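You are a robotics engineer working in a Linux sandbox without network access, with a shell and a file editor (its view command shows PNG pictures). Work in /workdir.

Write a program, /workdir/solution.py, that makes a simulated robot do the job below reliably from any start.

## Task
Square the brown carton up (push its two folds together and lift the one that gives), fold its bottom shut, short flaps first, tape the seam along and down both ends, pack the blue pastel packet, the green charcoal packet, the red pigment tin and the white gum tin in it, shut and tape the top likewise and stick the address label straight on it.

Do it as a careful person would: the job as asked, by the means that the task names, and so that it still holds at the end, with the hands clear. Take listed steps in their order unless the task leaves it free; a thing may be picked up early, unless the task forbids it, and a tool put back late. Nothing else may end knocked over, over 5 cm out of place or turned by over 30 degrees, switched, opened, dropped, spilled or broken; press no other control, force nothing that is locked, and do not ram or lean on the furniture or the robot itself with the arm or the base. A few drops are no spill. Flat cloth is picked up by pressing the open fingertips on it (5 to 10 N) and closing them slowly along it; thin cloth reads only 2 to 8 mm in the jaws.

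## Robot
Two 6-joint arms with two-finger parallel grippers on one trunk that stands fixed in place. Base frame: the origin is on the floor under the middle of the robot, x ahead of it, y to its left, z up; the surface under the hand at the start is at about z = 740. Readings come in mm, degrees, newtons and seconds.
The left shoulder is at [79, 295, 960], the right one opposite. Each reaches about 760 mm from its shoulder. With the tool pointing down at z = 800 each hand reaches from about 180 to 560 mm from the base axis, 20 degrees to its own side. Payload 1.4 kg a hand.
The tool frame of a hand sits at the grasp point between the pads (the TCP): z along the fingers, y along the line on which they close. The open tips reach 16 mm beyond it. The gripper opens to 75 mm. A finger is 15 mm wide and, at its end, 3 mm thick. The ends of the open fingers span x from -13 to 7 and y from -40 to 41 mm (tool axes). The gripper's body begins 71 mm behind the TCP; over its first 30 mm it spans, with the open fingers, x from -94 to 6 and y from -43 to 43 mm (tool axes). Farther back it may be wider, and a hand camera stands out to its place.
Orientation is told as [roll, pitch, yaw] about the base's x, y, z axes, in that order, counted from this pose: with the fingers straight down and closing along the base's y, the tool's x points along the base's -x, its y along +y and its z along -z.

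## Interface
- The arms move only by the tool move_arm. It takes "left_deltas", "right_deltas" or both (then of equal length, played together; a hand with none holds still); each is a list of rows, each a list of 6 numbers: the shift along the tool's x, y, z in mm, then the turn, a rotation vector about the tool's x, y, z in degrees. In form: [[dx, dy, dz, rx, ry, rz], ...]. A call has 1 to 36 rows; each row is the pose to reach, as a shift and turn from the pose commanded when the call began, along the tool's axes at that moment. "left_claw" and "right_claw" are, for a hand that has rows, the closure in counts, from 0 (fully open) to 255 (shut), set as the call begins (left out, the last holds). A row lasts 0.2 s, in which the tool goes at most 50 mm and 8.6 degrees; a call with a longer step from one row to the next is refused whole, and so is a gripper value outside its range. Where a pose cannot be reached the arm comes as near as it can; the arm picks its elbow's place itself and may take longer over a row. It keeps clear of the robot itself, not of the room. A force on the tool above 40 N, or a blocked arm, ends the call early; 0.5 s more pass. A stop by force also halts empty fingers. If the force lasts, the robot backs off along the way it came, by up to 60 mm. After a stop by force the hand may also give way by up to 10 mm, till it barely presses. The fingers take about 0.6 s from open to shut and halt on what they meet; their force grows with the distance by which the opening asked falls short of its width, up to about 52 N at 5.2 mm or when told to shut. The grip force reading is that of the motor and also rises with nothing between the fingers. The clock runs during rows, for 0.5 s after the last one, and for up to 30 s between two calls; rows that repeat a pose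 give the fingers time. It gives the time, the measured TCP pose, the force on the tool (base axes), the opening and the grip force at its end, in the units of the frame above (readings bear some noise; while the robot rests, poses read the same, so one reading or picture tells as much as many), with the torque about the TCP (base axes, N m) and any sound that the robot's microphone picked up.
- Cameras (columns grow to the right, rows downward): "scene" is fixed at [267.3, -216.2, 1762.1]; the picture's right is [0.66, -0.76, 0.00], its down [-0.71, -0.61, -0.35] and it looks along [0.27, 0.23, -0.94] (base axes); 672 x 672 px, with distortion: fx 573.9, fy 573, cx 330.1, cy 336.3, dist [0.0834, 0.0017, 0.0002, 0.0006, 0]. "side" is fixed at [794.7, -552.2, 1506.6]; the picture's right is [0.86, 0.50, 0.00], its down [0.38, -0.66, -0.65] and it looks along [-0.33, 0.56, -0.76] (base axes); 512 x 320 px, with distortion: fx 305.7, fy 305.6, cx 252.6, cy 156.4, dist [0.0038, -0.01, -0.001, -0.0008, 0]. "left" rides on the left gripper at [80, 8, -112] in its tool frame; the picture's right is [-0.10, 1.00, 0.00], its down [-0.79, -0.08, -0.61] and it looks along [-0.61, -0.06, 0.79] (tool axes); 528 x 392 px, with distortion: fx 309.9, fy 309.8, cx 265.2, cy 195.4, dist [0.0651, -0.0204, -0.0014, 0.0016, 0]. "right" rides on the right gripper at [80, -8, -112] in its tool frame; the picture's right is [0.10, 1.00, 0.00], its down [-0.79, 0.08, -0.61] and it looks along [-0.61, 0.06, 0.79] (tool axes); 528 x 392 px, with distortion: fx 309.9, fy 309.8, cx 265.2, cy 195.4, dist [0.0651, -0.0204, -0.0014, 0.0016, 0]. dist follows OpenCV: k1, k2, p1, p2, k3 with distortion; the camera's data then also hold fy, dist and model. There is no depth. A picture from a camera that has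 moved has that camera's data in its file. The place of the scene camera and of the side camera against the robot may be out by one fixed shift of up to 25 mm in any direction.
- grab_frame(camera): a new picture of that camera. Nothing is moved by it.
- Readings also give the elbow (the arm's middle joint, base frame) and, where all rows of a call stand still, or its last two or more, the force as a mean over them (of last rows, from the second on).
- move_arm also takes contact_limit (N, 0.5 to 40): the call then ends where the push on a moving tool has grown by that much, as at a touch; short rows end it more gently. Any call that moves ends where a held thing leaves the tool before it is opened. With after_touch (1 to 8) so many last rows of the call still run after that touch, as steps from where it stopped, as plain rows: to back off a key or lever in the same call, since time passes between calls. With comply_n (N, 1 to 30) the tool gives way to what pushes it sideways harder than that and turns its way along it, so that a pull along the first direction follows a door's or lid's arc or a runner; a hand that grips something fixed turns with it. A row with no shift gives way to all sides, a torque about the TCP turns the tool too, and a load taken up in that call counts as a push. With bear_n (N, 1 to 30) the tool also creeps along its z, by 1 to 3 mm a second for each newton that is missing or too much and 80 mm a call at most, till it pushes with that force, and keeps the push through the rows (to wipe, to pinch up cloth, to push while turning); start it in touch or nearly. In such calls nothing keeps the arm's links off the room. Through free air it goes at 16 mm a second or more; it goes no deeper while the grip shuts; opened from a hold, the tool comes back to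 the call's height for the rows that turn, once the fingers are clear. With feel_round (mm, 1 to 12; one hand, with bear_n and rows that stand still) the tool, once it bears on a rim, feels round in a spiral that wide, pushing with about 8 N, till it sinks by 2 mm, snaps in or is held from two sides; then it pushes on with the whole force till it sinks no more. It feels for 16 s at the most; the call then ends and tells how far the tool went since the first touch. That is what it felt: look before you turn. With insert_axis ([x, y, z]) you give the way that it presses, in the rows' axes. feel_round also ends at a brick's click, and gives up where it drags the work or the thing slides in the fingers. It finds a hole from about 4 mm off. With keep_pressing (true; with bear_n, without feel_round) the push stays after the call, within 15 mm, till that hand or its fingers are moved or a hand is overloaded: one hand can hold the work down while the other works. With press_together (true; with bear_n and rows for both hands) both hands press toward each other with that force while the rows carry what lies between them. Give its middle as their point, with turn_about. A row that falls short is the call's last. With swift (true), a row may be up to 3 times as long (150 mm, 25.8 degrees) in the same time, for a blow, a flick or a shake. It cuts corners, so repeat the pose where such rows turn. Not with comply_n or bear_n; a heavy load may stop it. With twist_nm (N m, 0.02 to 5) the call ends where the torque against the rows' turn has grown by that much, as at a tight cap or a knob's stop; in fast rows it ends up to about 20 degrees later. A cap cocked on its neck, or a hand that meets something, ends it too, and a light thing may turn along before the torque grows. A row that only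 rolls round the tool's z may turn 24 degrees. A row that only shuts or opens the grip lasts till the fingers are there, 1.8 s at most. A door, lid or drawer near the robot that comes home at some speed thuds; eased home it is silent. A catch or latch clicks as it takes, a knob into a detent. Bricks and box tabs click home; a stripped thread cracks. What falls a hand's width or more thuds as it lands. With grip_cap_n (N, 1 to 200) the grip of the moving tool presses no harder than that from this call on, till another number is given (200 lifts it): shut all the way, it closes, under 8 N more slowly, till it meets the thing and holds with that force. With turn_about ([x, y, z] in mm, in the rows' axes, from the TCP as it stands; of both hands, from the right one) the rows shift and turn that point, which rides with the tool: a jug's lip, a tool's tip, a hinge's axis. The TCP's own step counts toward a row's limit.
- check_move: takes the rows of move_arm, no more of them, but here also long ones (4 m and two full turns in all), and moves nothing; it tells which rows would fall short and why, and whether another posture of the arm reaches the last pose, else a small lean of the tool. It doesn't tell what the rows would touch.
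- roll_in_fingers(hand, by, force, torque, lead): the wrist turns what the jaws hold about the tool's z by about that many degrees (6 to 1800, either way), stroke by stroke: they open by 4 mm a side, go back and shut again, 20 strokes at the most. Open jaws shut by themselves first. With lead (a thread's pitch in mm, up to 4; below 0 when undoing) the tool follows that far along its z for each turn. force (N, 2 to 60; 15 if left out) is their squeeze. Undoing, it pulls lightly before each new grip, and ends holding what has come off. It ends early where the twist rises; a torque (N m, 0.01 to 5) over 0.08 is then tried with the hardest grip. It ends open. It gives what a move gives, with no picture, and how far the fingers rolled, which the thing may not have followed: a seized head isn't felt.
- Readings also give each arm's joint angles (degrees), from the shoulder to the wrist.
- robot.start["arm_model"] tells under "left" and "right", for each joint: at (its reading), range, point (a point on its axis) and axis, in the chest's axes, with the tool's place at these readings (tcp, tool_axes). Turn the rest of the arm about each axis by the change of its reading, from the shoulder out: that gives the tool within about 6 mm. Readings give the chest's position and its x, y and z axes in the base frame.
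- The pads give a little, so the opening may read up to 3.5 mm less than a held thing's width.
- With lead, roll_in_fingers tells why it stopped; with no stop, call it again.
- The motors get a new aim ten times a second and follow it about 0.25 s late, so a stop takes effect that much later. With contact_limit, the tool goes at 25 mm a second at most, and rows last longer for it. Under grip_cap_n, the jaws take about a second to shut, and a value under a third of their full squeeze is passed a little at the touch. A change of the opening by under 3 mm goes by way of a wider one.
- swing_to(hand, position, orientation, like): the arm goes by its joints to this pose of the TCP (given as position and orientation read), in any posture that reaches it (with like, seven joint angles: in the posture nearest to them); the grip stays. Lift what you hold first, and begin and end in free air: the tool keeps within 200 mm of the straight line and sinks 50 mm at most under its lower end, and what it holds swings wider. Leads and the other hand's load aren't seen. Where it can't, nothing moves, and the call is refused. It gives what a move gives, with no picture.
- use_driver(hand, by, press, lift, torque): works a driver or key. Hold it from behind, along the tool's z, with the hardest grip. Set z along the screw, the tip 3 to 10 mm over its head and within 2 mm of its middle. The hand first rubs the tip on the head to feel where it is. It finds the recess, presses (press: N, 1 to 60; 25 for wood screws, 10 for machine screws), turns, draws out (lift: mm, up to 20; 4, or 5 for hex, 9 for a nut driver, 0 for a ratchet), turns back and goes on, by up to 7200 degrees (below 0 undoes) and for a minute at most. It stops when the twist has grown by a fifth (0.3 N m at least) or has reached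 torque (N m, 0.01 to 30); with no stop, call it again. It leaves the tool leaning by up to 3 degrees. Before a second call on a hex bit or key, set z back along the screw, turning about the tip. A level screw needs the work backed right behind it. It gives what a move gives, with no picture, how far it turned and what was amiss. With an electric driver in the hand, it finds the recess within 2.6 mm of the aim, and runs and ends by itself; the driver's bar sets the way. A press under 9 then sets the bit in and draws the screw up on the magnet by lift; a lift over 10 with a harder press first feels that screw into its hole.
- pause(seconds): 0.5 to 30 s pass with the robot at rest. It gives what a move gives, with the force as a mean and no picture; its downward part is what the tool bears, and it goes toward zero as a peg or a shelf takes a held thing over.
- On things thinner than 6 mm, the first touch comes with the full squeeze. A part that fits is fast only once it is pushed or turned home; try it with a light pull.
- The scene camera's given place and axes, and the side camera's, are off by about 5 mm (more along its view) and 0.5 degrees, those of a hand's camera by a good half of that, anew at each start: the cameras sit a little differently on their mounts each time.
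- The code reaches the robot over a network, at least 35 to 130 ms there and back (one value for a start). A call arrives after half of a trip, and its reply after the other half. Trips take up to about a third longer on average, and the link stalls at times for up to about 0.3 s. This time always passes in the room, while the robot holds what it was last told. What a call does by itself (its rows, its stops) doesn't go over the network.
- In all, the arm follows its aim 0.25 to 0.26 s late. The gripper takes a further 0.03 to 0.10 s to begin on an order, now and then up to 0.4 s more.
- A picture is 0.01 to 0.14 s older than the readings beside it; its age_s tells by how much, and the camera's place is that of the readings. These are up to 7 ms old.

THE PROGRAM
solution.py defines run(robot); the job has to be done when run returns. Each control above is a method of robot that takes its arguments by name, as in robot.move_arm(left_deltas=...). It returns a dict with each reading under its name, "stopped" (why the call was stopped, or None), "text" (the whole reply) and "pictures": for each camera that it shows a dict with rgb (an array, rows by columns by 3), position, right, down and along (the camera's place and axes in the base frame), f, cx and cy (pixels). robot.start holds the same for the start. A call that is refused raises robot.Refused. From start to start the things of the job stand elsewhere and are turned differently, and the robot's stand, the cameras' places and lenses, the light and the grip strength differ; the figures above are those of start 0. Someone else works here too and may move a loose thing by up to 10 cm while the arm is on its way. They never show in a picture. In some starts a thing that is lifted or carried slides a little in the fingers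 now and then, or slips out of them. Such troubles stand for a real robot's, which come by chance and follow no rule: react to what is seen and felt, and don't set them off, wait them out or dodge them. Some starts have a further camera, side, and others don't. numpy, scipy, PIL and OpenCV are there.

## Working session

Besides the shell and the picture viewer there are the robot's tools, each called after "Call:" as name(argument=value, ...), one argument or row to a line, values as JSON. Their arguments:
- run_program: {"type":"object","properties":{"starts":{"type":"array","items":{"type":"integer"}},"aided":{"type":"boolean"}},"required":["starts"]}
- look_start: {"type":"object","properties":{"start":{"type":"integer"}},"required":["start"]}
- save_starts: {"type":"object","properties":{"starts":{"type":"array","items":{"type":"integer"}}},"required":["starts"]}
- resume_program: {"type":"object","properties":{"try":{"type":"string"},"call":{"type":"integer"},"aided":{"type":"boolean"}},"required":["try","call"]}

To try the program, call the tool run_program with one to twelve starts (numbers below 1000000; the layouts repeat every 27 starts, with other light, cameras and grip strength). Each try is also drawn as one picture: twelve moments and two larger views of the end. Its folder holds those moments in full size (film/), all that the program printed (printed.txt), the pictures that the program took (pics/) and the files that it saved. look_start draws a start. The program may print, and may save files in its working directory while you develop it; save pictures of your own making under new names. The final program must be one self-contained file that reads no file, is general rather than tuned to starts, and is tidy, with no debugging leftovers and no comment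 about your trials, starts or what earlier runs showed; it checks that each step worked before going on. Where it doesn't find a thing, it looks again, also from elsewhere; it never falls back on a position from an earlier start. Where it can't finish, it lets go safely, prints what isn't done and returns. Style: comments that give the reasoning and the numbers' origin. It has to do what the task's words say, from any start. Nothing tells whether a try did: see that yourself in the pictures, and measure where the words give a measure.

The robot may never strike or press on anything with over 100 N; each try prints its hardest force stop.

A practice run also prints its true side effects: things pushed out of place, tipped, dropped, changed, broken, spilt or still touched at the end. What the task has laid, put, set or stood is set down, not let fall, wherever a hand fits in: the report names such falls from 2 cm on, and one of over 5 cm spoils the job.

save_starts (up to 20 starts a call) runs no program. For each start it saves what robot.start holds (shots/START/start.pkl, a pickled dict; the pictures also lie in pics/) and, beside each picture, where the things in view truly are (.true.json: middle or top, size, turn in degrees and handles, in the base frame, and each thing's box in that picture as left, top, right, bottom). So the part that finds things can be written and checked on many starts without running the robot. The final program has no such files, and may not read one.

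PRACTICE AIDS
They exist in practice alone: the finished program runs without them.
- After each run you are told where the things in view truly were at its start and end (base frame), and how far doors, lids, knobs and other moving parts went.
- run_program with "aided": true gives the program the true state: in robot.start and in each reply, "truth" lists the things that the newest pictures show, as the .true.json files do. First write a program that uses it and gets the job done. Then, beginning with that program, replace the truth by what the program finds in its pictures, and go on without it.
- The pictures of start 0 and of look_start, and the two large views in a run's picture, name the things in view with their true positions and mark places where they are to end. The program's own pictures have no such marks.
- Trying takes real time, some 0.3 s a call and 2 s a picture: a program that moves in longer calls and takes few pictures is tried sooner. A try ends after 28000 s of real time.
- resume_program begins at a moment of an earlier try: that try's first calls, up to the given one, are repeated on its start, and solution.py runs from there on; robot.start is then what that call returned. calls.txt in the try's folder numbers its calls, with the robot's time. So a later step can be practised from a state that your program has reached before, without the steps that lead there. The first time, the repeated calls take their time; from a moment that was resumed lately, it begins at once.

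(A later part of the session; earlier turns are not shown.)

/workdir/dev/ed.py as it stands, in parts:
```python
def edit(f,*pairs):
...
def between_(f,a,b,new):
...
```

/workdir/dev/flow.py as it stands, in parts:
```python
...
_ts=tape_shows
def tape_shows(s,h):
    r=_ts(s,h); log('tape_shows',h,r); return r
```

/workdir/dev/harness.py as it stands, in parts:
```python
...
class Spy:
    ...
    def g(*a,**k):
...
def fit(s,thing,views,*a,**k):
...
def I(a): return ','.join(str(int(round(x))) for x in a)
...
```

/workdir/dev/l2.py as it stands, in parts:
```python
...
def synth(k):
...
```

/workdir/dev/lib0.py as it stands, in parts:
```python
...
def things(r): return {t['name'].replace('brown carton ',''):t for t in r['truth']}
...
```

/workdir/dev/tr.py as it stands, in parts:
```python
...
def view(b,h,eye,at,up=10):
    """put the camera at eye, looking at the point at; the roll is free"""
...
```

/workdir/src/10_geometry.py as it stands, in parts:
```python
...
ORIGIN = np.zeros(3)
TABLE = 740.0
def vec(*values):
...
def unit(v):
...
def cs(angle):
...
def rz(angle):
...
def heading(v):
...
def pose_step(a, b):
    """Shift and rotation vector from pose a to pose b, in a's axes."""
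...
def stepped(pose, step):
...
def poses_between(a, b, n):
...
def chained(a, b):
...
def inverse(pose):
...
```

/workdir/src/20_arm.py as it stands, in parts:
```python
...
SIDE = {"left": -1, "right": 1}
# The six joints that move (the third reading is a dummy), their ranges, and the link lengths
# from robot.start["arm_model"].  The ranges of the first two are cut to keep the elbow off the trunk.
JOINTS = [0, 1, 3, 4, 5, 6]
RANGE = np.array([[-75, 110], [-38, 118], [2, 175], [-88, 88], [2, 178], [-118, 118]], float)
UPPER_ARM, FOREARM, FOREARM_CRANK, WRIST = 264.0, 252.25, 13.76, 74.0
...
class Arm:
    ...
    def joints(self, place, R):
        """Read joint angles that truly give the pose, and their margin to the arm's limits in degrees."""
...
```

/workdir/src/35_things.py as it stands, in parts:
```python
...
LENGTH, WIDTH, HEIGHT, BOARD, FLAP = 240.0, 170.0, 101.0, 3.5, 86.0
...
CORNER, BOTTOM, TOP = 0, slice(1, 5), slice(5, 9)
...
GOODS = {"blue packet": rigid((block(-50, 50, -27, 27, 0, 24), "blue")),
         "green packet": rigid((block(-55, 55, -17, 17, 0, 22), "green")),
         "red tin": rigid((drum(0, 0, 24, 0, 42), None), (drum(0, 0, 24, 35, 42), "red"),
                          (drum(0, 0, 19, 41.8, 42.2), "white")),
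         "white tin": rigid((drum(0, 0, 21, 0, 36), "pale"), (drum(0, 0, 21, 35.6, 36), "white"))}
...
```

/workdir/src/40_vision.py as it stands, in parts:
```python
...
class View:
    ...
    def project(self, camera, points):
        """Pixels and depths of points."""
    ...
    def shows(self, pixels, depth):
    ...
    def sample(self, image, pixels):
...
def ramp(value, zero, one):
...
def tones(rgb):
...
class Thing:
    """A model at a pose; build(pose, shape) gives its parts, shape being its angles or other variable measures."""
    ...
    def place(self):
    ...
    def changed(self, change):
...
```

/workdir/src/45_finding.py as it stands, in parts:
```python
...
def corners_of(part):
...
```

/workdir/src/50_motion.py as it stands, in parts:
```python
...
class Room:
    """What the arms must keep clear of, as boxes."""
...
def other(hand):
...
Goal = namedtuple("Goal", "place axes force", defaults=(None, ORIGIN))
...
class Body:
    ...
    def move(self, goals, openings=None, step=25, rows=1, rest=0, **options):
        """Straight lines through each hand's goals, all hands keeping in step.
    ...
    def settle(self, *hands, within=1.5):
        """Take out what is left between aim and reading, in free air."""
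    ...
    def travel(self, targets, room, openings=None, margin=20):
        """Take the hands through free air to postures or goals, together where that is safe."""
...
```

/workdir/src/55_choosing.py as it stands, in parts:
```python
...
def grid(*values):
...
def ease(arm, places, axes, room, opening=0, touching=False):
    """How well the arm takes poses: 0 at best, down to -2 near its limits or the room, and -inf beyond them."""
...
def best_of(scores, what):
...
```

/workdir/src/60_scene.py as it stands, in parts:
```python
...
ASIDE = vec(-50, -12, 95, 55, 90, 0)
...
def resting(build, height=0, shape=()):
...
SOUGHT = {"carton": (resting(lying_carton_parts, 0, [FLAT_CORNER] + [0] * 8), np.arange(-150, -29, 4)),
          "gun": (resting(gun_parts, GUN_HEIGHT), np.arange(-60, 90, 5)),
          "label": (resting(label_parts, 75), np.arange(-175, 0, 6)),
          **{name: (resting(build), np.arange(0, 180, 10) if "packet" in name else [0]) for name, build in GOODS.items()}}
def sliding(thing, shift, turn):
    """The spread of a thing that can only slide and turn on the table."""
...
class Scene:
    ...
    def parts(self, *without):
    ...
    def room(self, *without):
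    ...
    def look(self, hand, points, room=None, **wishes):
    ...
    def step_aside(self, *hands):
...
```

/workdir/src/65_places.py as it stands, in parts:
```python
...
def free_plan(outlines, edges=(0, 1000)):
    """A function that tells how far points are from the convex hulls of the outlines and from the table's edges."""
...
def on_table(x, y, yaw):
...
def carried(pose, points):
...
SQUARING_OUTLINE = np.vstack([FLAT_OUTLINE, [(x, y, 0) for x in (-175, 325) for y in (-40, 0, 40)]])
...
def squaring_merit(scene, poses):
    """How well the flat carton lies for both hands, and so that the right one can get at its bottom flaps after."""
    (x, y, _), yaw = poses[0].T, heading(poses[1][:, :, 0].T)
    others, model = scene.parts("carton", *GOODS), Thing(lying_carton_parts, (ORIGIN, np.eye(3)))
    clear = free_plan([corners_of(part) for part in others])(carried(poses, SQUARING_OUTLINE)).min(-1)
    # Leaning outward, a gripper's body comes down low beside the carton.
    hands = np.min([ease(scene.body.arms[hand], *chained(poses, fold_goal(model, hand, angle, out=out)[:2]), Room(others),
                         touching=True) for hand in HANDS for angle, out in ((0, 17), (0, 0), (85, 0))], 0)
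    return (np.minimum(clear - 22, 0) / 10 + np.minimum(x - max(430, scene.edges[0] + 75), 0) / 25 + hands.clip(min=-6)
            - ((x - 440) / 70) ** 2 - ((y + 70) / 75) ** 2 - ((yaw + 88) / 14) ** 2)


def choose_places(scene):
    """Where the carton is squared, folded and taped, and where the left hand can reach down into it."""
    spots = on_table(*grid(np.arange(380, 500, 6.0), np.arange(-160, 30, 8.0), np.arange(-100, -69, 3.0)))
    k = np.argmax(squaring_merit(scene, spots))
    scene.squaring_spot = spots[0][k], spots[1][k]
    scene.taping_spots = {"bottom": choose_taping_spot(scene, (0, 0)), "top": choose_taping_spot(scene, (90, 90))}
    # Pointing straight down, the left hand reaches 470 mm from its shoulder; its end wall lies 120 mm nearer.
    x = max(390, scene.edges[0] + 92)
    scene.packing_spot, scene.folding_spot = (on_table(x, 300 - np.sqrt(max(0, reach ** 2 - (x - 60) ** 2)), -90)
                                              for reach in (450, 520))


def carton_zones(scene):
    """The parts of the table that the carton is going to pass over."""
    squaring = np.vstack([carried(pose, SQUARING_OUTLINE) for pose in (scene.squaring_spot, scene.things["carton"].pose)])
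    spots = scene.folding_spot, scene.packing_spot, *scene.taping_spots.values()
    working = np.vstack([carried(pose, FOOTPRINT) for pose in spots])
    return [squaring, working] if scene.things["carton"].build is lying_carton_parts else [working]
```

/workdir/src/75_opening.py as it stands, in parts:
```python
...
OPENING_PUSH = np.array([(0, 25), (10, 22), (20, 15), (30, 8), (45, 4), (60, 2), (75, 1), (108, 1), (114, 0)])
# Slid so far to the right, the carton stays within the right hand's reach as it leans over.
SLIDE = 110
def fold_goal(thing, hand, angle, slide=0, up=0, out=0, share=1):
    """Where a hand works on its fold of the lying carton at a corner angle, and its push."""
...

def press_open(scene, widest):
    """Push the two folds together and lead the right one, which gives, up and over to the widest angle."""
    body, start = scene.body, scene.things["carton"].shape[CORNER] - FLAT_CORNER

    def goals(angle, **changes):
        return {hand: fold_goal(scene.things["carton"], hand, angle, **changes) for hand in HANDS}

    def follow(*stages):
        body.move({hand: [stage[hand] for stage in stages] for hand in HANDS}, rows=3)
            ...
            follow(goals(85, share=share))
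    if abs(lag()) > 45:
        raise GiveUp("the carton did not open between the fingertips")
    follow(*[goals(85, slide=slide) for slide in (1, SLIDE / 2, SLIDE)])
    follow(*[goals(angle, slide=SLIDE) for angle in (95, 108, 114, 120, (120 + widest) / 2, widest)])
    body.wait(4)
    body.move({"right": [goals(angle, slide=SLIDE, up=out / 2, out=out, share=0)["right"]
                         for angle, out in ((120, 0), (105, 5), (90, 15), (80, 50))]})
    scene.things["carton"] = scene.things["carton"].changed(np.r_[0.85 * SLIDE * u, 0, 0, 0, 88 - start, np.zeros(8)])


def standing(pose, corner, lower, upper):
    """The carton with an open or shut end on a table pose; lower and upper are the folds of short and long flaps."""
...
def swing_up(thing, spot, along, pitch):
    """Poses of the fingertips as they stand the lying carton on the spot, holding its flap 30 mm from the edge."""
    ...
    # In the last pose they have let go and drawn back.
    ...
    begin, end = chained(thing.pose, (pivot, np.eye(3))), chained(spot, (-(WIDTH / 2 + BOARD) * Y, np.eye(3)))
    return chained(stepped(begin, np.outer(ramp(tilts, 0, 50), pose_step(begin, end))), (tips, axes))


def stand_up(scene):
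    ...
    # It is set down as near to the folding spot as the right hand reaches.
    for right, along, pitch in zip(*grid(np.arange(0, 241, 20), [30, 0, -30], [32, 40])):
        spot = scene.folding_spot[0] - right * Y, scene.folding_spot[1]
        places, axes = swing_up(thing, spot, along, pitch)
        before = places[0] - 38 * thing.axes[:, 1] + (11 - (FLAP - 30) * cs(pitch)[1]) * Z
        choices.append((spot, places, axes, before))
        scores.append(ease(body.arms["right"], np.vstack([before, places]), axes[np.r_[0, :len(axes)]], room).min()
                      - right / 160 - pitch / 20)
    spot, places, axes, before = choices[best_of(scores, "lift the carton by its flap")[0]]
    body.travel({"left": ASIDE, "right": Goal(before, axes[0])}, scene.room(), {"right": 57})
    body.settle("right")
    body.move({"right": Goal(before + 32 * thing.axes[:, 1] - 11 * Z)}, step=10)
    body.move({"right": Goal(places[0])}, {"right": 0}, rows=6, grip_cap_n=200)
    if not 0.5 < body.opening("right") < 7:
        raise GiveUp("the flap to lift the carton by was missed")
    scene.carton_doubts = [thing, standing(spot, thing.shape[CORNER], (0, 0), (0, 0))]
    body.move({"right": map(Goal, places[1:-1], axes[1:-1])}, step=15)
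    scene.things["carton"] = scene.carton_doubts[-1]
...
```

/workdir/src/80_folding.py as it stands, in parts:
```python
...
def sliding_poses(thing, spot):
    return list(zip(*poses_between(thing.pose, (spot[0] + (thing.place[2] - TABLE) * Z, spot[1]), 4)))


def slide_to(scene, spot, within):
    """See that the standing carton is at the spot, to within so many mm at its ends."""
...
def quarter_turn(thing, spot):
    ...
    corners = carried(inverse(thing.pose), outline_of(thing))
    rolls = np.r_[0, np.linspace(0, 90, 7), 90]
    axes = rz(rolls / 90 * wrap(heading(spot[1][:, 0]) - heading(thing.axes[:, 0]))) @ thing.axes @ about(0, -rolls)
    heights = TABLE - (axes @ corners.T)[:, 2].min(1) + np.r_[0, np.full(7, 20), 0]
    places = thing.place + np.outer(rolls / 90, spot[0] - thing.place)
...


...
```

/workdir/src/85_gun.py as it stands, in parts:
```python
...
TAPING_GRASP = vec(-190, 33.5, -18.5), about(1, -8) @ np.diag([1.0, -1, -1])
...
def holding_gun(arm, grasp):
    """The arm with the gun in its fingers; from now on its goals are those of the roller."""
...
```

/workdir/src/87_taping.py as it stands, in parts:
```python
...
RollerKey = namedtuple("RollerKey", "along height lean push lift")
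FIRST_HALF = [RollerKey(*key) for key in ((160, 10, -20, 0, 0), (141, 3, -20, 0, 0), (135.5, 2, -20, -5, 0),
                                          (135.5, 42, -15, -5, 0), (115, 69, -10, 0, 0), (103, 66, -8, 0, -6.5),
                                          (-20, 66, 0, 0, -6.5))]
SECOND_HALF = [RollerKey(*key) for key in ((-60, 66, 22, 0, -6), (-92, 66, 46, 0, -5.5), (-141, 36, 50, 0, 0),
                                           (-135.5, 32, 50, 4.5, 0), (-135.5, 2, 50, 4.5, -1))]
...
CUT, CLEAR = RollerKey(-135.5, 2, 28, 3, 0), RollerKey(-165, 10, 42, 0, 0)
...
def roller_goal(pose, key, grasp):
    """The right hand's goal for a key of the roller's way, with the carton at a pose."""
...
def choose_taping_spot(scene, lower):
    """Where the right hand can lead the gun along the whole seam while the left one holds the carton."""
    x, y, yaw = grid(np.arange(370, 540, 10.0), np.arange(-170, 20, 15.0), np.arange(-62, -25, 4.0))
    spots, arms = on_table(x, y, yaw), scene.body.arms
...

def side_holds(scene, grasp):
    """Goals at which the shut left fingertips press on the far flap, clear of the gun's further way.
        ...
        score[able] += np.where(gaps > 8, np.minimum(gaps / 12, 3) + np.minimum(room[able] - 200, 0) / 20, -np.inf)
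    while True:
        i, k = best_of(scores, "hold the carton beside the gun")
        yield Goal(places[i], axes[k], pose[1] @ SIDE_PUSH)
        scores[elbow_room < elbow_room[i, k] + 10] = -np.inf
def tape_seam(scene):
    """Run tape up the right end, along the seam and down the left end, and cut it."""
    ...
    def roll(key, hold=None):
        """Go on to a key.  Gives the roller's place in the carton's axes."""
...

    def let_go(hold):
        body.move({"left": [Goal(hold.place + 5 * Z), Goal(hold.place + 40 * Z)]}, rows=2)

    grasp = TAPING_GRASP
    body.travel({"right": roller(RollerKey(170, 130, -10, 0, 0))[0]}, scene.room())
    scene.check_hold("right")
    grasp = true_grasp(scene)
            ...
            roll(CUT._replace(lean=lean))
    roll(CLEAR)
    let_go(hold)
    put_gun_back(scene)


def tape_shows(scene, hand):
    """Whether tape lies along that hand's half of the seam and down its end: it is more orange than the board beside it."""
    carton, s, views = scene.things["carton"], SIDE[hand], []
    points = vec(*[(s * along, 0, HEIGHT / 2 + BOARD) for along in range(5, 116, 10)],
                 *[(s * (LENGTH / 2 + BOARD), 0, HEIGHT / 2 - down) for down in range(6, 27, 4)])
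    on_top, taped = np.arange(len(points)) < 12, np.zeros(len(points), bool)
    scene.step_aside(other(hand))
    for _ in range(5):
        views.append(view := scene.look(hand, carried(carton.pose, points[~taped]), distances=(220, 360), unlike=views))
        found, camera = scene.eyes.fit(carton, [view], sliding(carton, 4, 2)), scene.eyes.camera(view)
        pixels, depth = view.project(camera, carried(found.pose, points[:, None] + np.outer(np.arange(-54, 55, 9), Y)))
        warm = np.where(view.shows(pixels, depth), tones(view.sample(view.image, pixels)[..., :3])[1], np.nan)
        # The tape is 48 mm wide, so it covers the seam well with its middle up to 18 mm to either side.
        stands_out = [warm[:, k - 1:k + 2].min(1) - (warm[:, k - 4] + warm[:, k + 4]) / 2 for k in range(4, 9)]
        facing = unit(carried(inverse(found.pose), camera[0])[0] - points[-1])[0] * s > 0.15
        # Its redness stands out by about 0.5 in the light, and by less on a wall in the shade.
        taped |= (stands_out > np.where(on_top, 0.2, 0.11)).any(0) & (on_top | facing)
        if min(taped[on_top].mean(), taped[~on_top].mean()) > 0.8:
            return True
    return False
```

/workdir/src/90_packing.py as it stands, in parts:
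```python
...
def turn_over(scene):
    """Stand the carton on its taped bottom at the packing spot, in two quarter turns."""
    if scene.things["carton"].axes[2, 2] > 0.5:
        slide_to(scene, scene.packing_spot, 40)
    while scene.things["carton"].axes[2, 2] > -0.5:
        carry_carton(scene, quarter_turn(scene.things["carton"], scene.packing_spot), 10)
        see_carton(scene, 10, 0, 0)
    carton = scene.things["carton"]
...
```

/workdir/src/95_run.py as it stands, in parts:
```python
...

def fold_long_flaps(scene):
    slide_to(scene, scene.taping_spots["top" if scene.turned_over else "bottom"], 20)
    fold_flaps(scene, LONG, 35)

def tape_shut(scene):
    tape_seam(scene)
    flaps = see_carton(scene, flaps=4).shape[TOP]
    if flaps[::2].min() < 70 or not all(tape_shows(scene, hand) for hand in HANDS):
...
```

```bash
cd /workdir && cat > /tmp/e1.py <<'E'
exec(open('/workdir/dev/ed.py').read())
edit('20_arm.py',("# from robot.start[\"arm_model\"].  The ranges of the first two are cut to keep the elbow off the trunk.",
"# from robot.start[\"arm_model\"].  The ranges of the first two are cut to keep the elbow off the trunk,\n# and that of the third to keep it from snapping through the straight."),("[2, 175], [-88, 88]","[20, 175], [-88, 88]"))
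edit('75_opening.py',
("""    return chained(stepped(begin, np.outer(ramp(tilts, 0, 50), pose_step(begin, end))), (tips, axes))
""","""    places, axes = chained(stepped(begin, np.outer(ramp(tilts, 0, 50), pose_step(begin, end))), (tips, axes))
    # In the first pose the open jaws stand off the flap's edge.
    before = places[0] - 38 * thing.axes[:, 1] + (11 - (FLAP - 30) * cs(pitch)[1]) * Z
    return np.vstack([before, places]), axes[np.r_[0, :len(axes)]]
"""),
("""    for right, along, pitch in zip(*grid(np.arange(0, 241, 20), [30, 0, -30], [32, 40])):
        spot = scene.folding_spot[0] - right * Y, scene.folding_spot[1]
        places, axes = swing_up(thing, spot, along, pitch)
        before = places[0] - 38 * thing.axes[:, 1] + (11 - (FLAP - 30) * cs(pitch)[1]) * Z
        choices.append((spot, places, axes, before))
        scores.append(ease(body.arms["right"], np.vstack([before, places]), axes[np.r_[0, :len(axes)]], room).min()
                      - right / 160 - pitch / 20)
    spot, places, axes, before = choices[best_of(scores, "lift the carton by its flap")[0]]
    body.travel({"left": ASIDE, "right": Goal(before, axes[0])}, scene.room(), {"right": 57})
    body.settle("right")
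    body.move({"right": Goal(before + 32 * thing.axes[:, 1] - 11 * Z)}, step=10)
    body.move({"right": Goal(places[0])}, {"right": 0}, rows=6, grip_cap_n=200)
""","""    for right, along, pitch in zip(*grid(np.arange(0, 241, 20), np.arange(-60, 61, 30), [32, 40, 46])):
        spot = scene.folding_spot[0] - right * Y, scene.folding_spot[1]
        choices.append((spot, *swing_up(thing, spot, along, pitch)))
        scores.append(ease(body.arms["right"], *choices[-1][1:], room).min()
                      - right / 160 - pitch / 20 - (abs(along) > 30) - (pitch > 40))
    spot, places, axes = choices[best_of(scores, "lift the carton by its flap")[0]]
    body.travel({"left": ASIDE, "right": Goal(places[0], axes[0])}, scene.room(), {"right": 57})
    body.settle("right")
    body.move({"right": Goal(places[0] + 32 * thing.axes[:, 1] - 11 * Z)}, step=10)
    body.move({"right": Goal(places[1])}, {"right": 0}, rows=6, grip_cap_n=200)
"""),
("map(Goal, places[1:-1], axes[1:-1])","map(Goal, places[2:-1], axes[2:-1])"),
("""    scene.things["carton"] = scene.things["carton"].changed(np.r_[0.85 * SLIDE * u, 0, 0, 0, 88 - start, np.zeros(8)])
""","""    scene.things["carton"] = squared(scene.things["carton"])
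"""),
("""def press_open(scene, widest):""","""def squared(thing):
    \"\"\"The lying carton as it comes to rest after it has been pressed open.\"\"\"
    return thing.changed(np.r_[0.85 * SLIDE * thing.axes[:, 0], 0, 0, 0, 88 - thing.shape[CORNER], np.zeros(8)])


def press_open(scene, widest):"""),
("# Slid so far to the right, the carton stays within the right hand's reach as it leans over.","# Slid so far to the right, the carton stays clear of the feeder and within the right hand's reach as it leans over."))
edit('65_places.py',
("""    others, model = scene.parts("carton", *GOODS), Thing(lying_carton_parts, (ORIGIN, np.eye(3)))
""","""    others, arms = scene.parts("carton", *GOODS), scene.body.arms
    model = Thing(lying_carton_parts, (ORIGIN, np.eye(3)), SOUGHT["carton"][0].shape)
"""),
("""    hands = np.min([ease(scene.body.arms[hand], *chained(poses, fold_goal(model, hand, angle, out=out)[:2]), Room(others),
                         touching=True) for hand in HANDS for angle, out in ((0, 17), (0, 0), (85, 0))], 0)
    return (np.minimum(clear - 22, 0) / 10 + np.minimum(x - max(430, scene.edges[0] + 75), 0) / 25 + hands.clip(min=-6)
""","""    hands = np.min([ease(arms[hand], *chained(poses, fold_goal(model, hand, angle, out=out)[:2]), Room(others), touching=True)
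                    for hand in HANDS for angle, out in ((0, 17), (0, 0), (85, 0))], 0)
    starts = [[part[0] for part in swing_up(squared(model), model.pose, along, 40)] for along in (-30, 0, 30)]
    lifting = np.max([ease(arms["right"], *chained(poses, start), Room(others)) for start in starts], 0)
    return (np.minimum(clear - 22, 0) / 10 + np.minimum(x - max(430, scene.edges[0] + 75), 0) / 25
            + hands.clip(min=-6) + lifting.clip(min=-3)
"""))
edit('80_folding.py',
("""    return list(zip(*poses_between(thing.pose, (spot[0] + (thing.place[2] - TABLE) * Z, spot[1]), 4)))
""","""    axes = rz(heading(spot[1][:, 0]) - heading(thing.axes[:, 0])) @ thing.axes
    return list(zip(*poses_between(thing.pose, (vec(*spot[0][:2], thing.place[2]), axes), 4)))
"""),
("""    rolls = np.r_[0, np.linspace(0, 90, 7), 90]
""","""    # Half way it is held still till it has stopped swinging.
    rolls = vec(0, 0, 15, 30, *[45] * 6, 60, 75, 90, 90)
"""),
("np.r_[0, np.full(7, 20), 0]","np.r_[0, np.full(len(rolls) - 2, 20), 0]"))
edit('90_packing.py',("""    if scene.things["carton"].axes[2, 2] > 0.5:
        slide_to(scene, scene.packing_spot, 40)
    while scene.things["carton"].axes[2, 2] > -0.5:
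""","""    while scene.things["carton"].axes[2, 2] > -0.5:
        slide_to(scene, scene.packing_spot, 40)
"""))
edit('87_taping.py',("RollerKey(170, 130, -10, 0, 0)","RollerKey(170, 105, -2, 0, 0)"),("np.arange(-62, -25, 4.0)","np.arange(-50, -25, 4.0)"))
E
python /tmp/e1.py; cat dev/t3.py; cat dev/ed.py; sed -n 1,96p src/10_geometry.py | grep -n "^def\|^class"; cat src/30_shapes.py; grep -n "class Thing" -A22 src/*.py
```

```text
__name__='x'; exec(open('/workdir/dev/l2.py').read())
def info(s,spot,lower):
    c=standing(spot,90,lower,(90,90)); s.things['carton']=c; g=holding_gun(s.body.arms['right'],TAPING_GRASP)
    m=[g.joints(*roller_goal(c.pose,k,TAPING_GRASP)[:2]) for k in (*FIRST_HALF,*SECOND_HALF,CUT,CLEAR)]
    try: h=next(side_holds(s,TAPING_GRASP)); h='ok'
    except GiveUp: h='NONE'
    return I([*spot[0][:2],heading(spot[1][:,0])])+' m '+I([x[1] for x in m])+' q3 '+I([m[0][0][2]])+' '+h
if __name__=='x':
  for k in (5,24,15,2,11,18,13):
    s=synth(k); s.things.pop('gun')
    for lower in ((0,0),(90,90)): print(k,round(s.edges[0]),info(s,choose_taping_spot(s,lower),lower))
  s=synth(5); s.things.pop('gun')
  for x in (450,470,490):
    for y in (-120,-80,-40):
      for yaw in (-56,-48,-40): print(info(s,on_table(x,y,yaw),(0,0)))
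def edit(f,*pairs):
    p='/workdir/src/'+f; s=open(p).read()
    for a,b in pairs:
        assert s.count(a)>=1,(f,a); s=s.replace(a,b)
    open(p,'w').write(s)
def between_(f,a,b,new):
    p='/workdir/src/'+f; s=open(p).read(); i=s.index(a); j=s.index(b,i) if b else len(s); open(p,'w').write(s[:i]+new+s[j:])
11:def vec(*values):
15:def norm(v):
19:def unit(v):
24:def cs(angle):
28:def wrap(angle, period=360):
32:def from_rotvec(v):
36:def to_rotvec(R):
40:def turn(axis, angle):
44:def about(k, angle):
53:def rz(angle):
57:def apply(R, v):
61:def transposed(R):
65:def heading(v):
69:def axes_from(z, x):
76:def pose_step(a, b):
82:def stepped(pose, step):
86:def poses_between(a, b, n):
90:def chained(a, b):
94:def inverse(pose):


# ---------------------------------------------------------------- shapes

class Prism:
    """A convex outline (anticlockwise) drawn out along z."""

    def __init__(self, outline, z0, z1):
        a = np.array(outline, float)
        n = len(a)
        side = unit(np.roll(a, -1, 0) - a)
        self.corners = np.vstack([np.c_[a, np.full(n, z0)], np.c_[a, np.full(n, z1)]])
        self.normals = np.vstack([np.c_[side[:, 1], -side[:, 0], np.zeros(n)], -Z, Z])
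        self.offsets = (self.normals @ self.corners.T).max(1)
        i = np.arange(n)
        j = (i + 1) % n
        # Each edge: its two corners and its two faces.
        self.edges = np.vstack([np.c_[i, j, i, np.full(n, n)], np.c_[i + n, j + n, i, np.full(n, n + 1)],
                                np.c_[j, j + n, i, j]])
        low, high = self.corners.min(0), self.corners.max(0)
        self.middle, self.half = (low + high) / 2, (high - low) / 2
        self.thin = self.half.min() < 3

    def hides(self, eye, points):
        """Which of the points (own axes) lie behind this body or in it, seen from the eye."""
        gap = self.offsets - 0.3 - self.normals @ eye
        rate = (points - eye) @ self.normals.T
        t = gap / np.where(np.abs(rate) < 1e-9, 1e-9, rate)
        return np.where(rate < 0, t, 0).max(1) < np.where(rate >= 0, t, 1).min(1).clip(max=1)


def block(x0, x1, y0, y1, z0, z1):
    return Prism([(x0, y0), (x1, y0), (x1, y1), (x0, y1)], z0, z1)


def drum(x, y, radius, z0, z1):
    c, s = cs(np.arange(0, 360, 15))
    return Prism(np.c_[x + radius * c, y + radius * s], z0, z1)


# A part without a colour is only kept clear of, not looked for.
Part = namedtuple("Part", "shape pose colour")
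src/40_vision.py:212:class Thing:
src/40_vision.py-213-    """A model at a pose; build(pose, shape) gives its parts, shape being its angles or other variable measures."""
src/40_vision.py-214-
src/40_vision.py-215-    def __init__(self, build, pose, shape=()):
src/40_vision.py-216-        self.build, self.pose, self.shape = build, pose, np.array(shape, float)
src/40_vision.py-217-        self.share = 0.0        # how much of its outline was found on edges when it was fitted
src/40_vision.py-218-        self.faint = False      # whether it has been missed in a picture although it was there
src/40_vision.py-219-        self.spread = None      # how uncertain the fit left shift, turn and shape
src/40_vision.py-220-
src/40_vision.py-221-    @property
src/40_vision.py-222-    def place(self):
src/40_vision.py-223-        return self.pose[0]
src/40_vision.py-224-
src/40_vision.py-225-    @property
src/40_vision.py-226-    def axes(self):
src/40_vision.py-227-        return self.pose[1]
src/40_vision.py-228-
src/40_vision.py-229-    def parts(self):
src/40_vision.py-230-        return self.build(self.pose, self.shape)
src/40_vision.py-231-
src/40_vision.py-232-    def changed(self, change):
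src/40_vision.py-233-        return Thing(self.build, (self.place + change[:3], from_rotvec(change[3:6]) @ self.axes), self.shape + change[6:])
src/40_vision.py-234-
```

```bash
cd /workdir && cat > /tmp/e2.py <<'E'
exec(open('/workdir/dev/ed.py').read())
between_('87_taping.py','def tape_shows',None,'''def tape_shows(scene, hand):
    """Whether tape lies along that hand's half of the seam and down its end: it is more orange than the board beside it."""
    carton, s, views = scene.things["carton"], SIDE[hand], []
    points = vec(*[(s * along, 0, HEIGHT / 2 + BOARD) for along in range(5, 116, 10)],
                 *[(s * (LENGTH / 2 + BOARD), 0, HEIGHT / 2 - down) for down in range(6, 27, 4)])
    on_top, (taped, bare) = np.arange(len(points)) < 12, np.zeros((2, len(points)), bool)
    # Aimed low and a little into the end wall, the camera has to come round to face it.
    aims = carried(carton.pose, points - np.outer(~on_top, vec(8 * s, 0, 30)))
    scene.step_aside(other(hand))
    for _ in range(5):
        views.append(view := scene.look(hand, aims[~taped], distances=(220, 360), unlike=views))
        found, camera = scene.eyes.fit(carton, [view], sliding(carton, 4, 2)), scene.eyes.camera(view)
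        pixels, depth = view.project(camera, carried(found.pose, points[:, None] + np.outer(np.arange(-54, 55, 9), Y)))
        warm = np.where(view.shows(pixels, depth), tones(view.sample(view.image, pixels)[..., :3])[1], np.nan)
        # The tape is 48 mm wide, so it covers the seam well with its middle up to 18 mm to either side.
        stands_out = np.array([warm[:, k - 1:k + 2].min(1) - (warm[:, k - 4] + warm[:, k + 4]) / 2 for k in range(4, 9)])
        facing = unit(carried(inverse(found.pose), camera[0])[0] - points[-1])[0] * s
        # Its redness stands out by about 0.5 in the light, and by much less on a wall in the shade.
        taped |= (stands_out > np.where(on_top, 0.2, 0.06)).any(0) & (on_top | (facing > 0.15))
        bare = (bare | on_top | np.isfinite(stands_out).all(0) & (facing > 0.3)) & ~taped
        if min(taped[on_top].mean(), taped[~on_top].mean()) > 0.8:
            break
    return bare[on_top].mean() < 0.2 and bare[~on_top].mean() < 0.6
''')
edit('87_taping.py',("""    while True:
        i, k = best_of(scores, "hold the carton beside the gun")
""","""    while np.isfinite(scores).any():
        i, k = best_of(scores, "hold the carton beside the gun")
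"""),
("""        let_go(hold)
    for key in SECOND_HALF:
""","""        let_go(hold)
    else:
        hold = None
        scene.step_aside("left")
    for key in SECOND_HALF:
"""),
("""    roll(CLEAR)
    let_go(hold)
""","""    roll(CLEAR)
    if hold:
        let_go(hold)
"""))
edit('95_run.py',("""def fold_long_flaps(scene):
    slide_to(scene, scene.taping_spots["top" if scene.turned_over else "bottom"], 20)
""","""def fold_long_flaps(scene):
    slide_to(scene, scene.taping_spots[scene.turned_over], 20)
"""),("""    tape_seam(scene)
""","""    slide_to(scene, scene.taping_spots[scene.turned_over], 35)
    tape_seam(scene)
"""))
edit('65_places.py',("""scene.taping_spots = {"bottom": choose_taping_spot(scene, (0, 0)), "top": choose_taping_spot(scene, (90, 90))}""","""scene.taping_spots = [choose_taping_spot(scene, lower) for lower in ((0, 0), (90, 90))]"""),("*scene.taping_spots.values()","*scene.taping_spots"))
E
python /tmp/e2.py; grep -n "taping_spots" src/* dev/flow.py dev/harness.py dev/g8.py
cat > dev/t3.py <<'E'
__name__='x'; exec(open('/workdir/dev/l2.py').read())
def info(s,spot,lower):
    c=standing(spot,90,lower,(90,90)); s.things['carton']=c; g=holding_gun(s.body.arms['right'],TAPING_GRASP)
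    m=[g.joints(*roller_goal(c.pose,k,TAPING_GRASP)[:2]) for k in (RollerKey(170,105,-2,0,0),RollerKey(175,60,-15,0,0),*FIRST_HALF,*SECOND_HALF,CUT,CLEAR)]
    h='ok' if next(side_holds(s,TAPING_GRASP),None) else 'NONE'
    return I([*spot[0][:2],heading(spot[1][:,0])])+' m '+I([x[1] for x in m])+' '+h
import multiprocessing as mp
def one(k):
    s=synth(k); s.things.pop('gun'); o=[]
    for lower in ((0,0),(90,90)):
        try: o.append(info(s,choose_taping_spot(s,lower),lower))
        except GiveUp as e: o.append(str(e))
    s=synth(k); s.things['carton']=resting(lying_carton_parts,0,[2]+[0]*8)
    spots = on_table(*grid(np.arange(380, 500, 6.0), np.arange(-160, 30, 8.0), np.arange(-100, -69, 3.0)))
    m=squaring_merit(s,spots); i=m.argmax()
    print(k,round(s.edges[0]),' | '.join(o),'| sq',I([*spots[0][i][:2],heading(spots[1][i][:,0])]),'%.1f'%m[i],flush=True)
for k in L: one(k)
E
nproc; time python dev/t3.py
```

```text
src/65_places.py:54:    scene.taping_spots = [choose_taping_spot(scene, lower) for lower in ((0, 0), (90, 90))]
src/65_places.py:64:    spots = scene.folding_spot, scene.packing_spot, *scene.taping_spots
src/95_run.py:90:    slide_to(scene, scene.taping_spots[scene.turned_over], 20)
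src/95_run.py:95:    slide_to(scene, scene.taping_spots[scene.turned_over], 35)
2
0 282 440,-65,-42 m 31,28,30,31,31,34,38,40,30,22,30,27,28,28,29,28 ok | 480,-65,-42 m 37,29,30,32,32,34,38,40,42,33,40,34,34,26,36,34 ok | sq 452,-32,-91 -0.3
1 306 440,-65,-42 m 31,28,30,31,31,34,38,40,30,22,30,27,28,28,29,28 ok | 480,-65,-42 m 37,29,30,32,32,34,38,40,42,33,40,34,34,26,36,34 ok | sq 440,-64,-88 -0.0
2 326 450,-65,-42 m 27,24,30,31,32,34,38,40,32,24,31,29,30,30,30,29 ok | 480,-65,-42 m 37,29,30,32,32,34,38,40,42,33,40,34,34,26,36,34 ok | sq 440,-64,-88 -0.0
3 262 440,-65,-42 m 31,28,30,31,31,34,38,40,30,22,30,27,28,28,29,28 ok | 480,-65,-42 m 37,29,30,32,32,34,38,40,42,33,40,34,34,26,36,34 ok | sq 440,-64,-88 -0.0
4 190 440,-65,-42 m 31,28,30,31,31,34,38,40,30,22,30,27,28,28,29,28 ok | 460,-80,-50 m 42,35,34,36,36,38,43,45,34,31,41,32,33,31,39,33 ok | sq 440,-64,-88 -0.0
5 386 510,-65,-46 m 12,8,18,27,29,26,30,37,43,35,41,39,39,39,41,39 ok | 510,-65,-42 m 26,15,20,28,31,33,38,40,48,38,43,35,34,26,39,35 ok | sq 464,-72,-88 -0.1
6 282 440,-65,-42 m 31,28,30,31,31,34,38,40,30,22,30,27,28,28,29,28 ok | 480,-65,-42 m 37,29,30,32,32,34,38,40,42,33,40,34,34,26,36,34 ok | sq 440,-64,-88 -0.0
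7 234 440,-65,-42 m 31,28,30,31,31,34,38,40,30,22,30,27,28,28,29,28 ok | 480,-65,-42 m 37,29,30,32,32,34,38,40,42,33,40,34,34,26,36,34 ok | sq 428,-64,-82 -0.3
8 294 440,-65,-42 m 31,28,30,31,31,34,38,40,30,22,30,27,28,28,29,28 ok | 480,-65,-42 m 37,29,30,32,32,34,38,40,42,33,40,34,34,26,36,34 ok | sq 434,-64,-88 -0.0
9 206 440,-65,-42 m 31,28,30,31,31,34,38,40,30,22,30,27,28,28,29,28 ok | 470,-80,-50 m 42,36,34,36,36,39,43,45,36,33,42,33,34,31,40,34 ok | sq 440,-64,-88 -0.0
10 266 440,-65,-42 m 31,28,30,31,31,34,38,40,30,22,30,27,28,28,29,28 ok | 480,-65,-42 m 37,29,30,32,32,34,38,40,42,33,40,34,34,26,36,34 ok | sq 440,-64,-88 -0.0
11 326 450,-65,-42 m 27,24,30,31,32,34,38,40,32,24,31,29,30,30,30,29 ok | 480,-65,-42 m 37,29,30,32,32,34,38,40,42,33,40,34,34,26,36,34 ok | sq 440,-64,-88 -0.0
12 266 440,-65,-42 m 31,28,30,31,31,34,38,40,30,22,30,27,28,28,29,28 ok | 480,-65,-42 m 37,29,30,32,32,34,38,40,42,33,40,34,34,26,36,34 ok | sq 434,-64,-88 -0.0
13 190 440,-35,-38 m 25,21,30,32,32,34,38,40,34,25,32,26,27,27,32,27 ok | 450,-5,-50 m 52,44,43,45,45,48,53,51,40,43,35,29,29,29,39,29 ok | sq 422,-72,-88 -1.5
14 262 440,-65,-42 m 31,28,30,31,31,34,38,40,30,22,30,27,28,28,29,28 ok | 480,-65,-42 m 37,29,30,32,32,34,38,40,42,33,40,34,34,26,36,34 ok | sq 440,-80,-88 -0.0
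15 330 460,-65,-42 m 24,20,30,31,32,34,38,40,34,25,32,31,31,31,31,31 ok | 480,-65,-42 m 37,29,30,32,32,34,38,40,42,33,40,34,34,26,36,34 ok | sq 440,-64,-88 -0.0
16 270 440,-65,-42 m 31,28,30,31,31,34,38,40,30,22,30,27,28,28,29,28 ok | 480,-65,-42 m 37,29,30,32,32,34,38,40,42,33,40,34,34,26,36,34 ok | sq 440,-64,-88 -0.0
17 258 440,-65,-42 m 31,28,30,31,31,34,38,40,30,22,30,27,28,28,29,28 ok | 480,-65,-42 m 37,29,30,32,32,34,38,40,42,33,40,34,34,26,36,34 ok | sq 440,-128,-91 -0.8
18 318 440,-65,-42 m 31,28,30,31,31,34,38,40,30,22,30,27,28,28,29,28 ok | 480,-65,-42 m 37,29,30,32,32,34,38,40,42,33,40,34,34,26,36,34 ok | sq 440,-64,-88 -0.0
19 318 440,-65,-42 m 31,28,30,31,31,34,38,40,30,22,30,27,28,28,29,28 ok | 480,-65,-42 m 37,29,30,32,32,34,38,40,42,33,40,34,34,26,36,34 ok | sq 440,-64,-88 -0.0
20 298 440,-65,-42 m 31,28,30,31,31,34,38,40,30,22,30,27,28,28,29,28 ok | 480,-65,-42 m 37,29,30,32,32,34,38,40,42,33,40,34,34,26,36,34 ok | sq 440,-64,-88 -0.0
21 214 440,-65,-42 m 31,28,30,31,31,34,38,40,30,22,30,27,28,28,29,28 ok | 470,-65,-46 m 41,34,33,34,35,37,41,44,38,33,42,32,33,29,39,33 ok | sq 422,-128,-85 -1.8
22 266 440,-65,-42 m 31,28,30,31,31,34,38,40,30,22,30,27,28,28,29,28 ok | 480,-65,-42 m 37,29,30,32,32,34,38,40,42,33,40,34,34,26,36,34 ok | sq 476,-64,-73 -1.5
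23 282 440,-65,-42 m 31,28,30,31,31,34,38,40,30,22,30,27,28,28,29,28 ok | 480,-65,-42 m 37,29,30,32,32,34,38,40,42,33,40,34,34,26,36,34 ok | sq 440,-64,-88 -0.0
24 342 470,-65,-42 m 20,16,27,31,32,34,38,40,36,27,33,32,33,33,32,33 ok | 480,-65,-42 m 37,29,30,32,32,34,38,40,42,33,40,34,34,26,36,34 ok | sq 440,-64,-88 -0.0
25 190 440,-65,-42 m 31,28,30,31,31,34,38,40,30,22,30,27,28,28,29,28 ok | 460,-80,-50 m 42,35,34,36,36,38,43,45,34,31,41,32,33,31,39,33 ok | sq 434,-96,-88 -0.2
26 294 430,-80,-46 m 38,32,31,32,32,35,39,41,25,20,31,27,27,27,30,27 ok | 470,-95,-46 m 37,31,30,31,31,34,38,40,36,28,37,33,34,26,33,34 ok | sq 428,-96,-82 -1.6
real	1m31.827s
user	1m21.015s
sys	0m10.983s
```

```bash
cd /workdir && cat > /tmp/t.py <<'E'
__name__='x'; exec(open('/workdir/dev/l2.py').read())
for k in (0,7,22,26,13,21):
    s=synth(k); s.things['carton']=resting(lying_carton_parts,0,[2]+[0]*8); arms=s.body.arms; others=s.parts('carton')
    model = Thing(lying_carton_parts, (ORIGIN, np.eye(3)), SOUGHT["carton"][0].shape)
    poses=on_table(*np.array([(440,-64,-88),(434,-48,-91),(476,-64,-73),(428,-96,-82)],float).T)
    hands=[ease(arms[hand], *chained(poses, fold_goal(model, hand, angle, out=out)[:2]), Room(others), touching=True) for hand in HANDS for angle, out in ((0, 17), (0, 0), (85, 0))]
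    starts = [[part[0] for part in swing_up(squared(model), model.pose, along, 40)] for along in (-30, 0, 30)]
    lifting = np.max([ease(arms["right"], *chained(poses, start), Room(others)) for start in starts], 0)
    clear = free_plan([corners_of(part) for part in others])(carried(poses, SQUARING_OUTLINE)).min(-1)
    print(k,'gun',I(s.things['gun'].place),round(heading(s.things['gun'].axes[:,0])),'hands',np.min(hands,0),'lift',lifting,'clear',clear,squaring_merit(s,poses))
E
python /tmp/t.py
```

```text
0 gun 650,-460,769 10 hands [-0.5   0.   -0.07  -inf] lift [ 0.  -inf  0.  -0.1] clear [ 0. 24.  0.  0.] [-2.71 -3.14 -3.69 -8.71]
7 gun 626,-612,769 10 hands [-inf -inf -inf   0.] lift [ 0.  -inf  0.  -0.1] clear [36. 24.  4. 56.] [-6.01 -9.14 -9.22 -0.51]
22 gun 374,-332,769 10 hands [-0.94  -inf -0.07  0.  ] lift [ 0.  -inf  0.  -0.1] clear [ 0.    0.   23.18  0.  ] [ -3.14 -11.34  -1.49  -2.71]
26 gun 702,-648,769 10 hands [ 0.    0.   -0.07  0.  ] lift [ 0.  -inf  0.  -0.1] clear [ 0.   0.   0.  11.2] [-2.21 -5.34 -3.69 -1.59]
13 gun 550,-632,769 10 hands [-0.32 -0.89 -0.82  0.  ] lift [ 0.  -inf  0.  -0.1] clear [0.   5.6  0.   8.79] [-2.53 -5.67 -4.43 -1.84]
21 gun 394,-564,769 10 hands [ -inf  -inf -0.91  0.  ] lift [ 0.  -inf  0.  -0.1] clear [0. 0. 0. 0.] [ -8.21 -11.34  -4.53  -2.71]
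```

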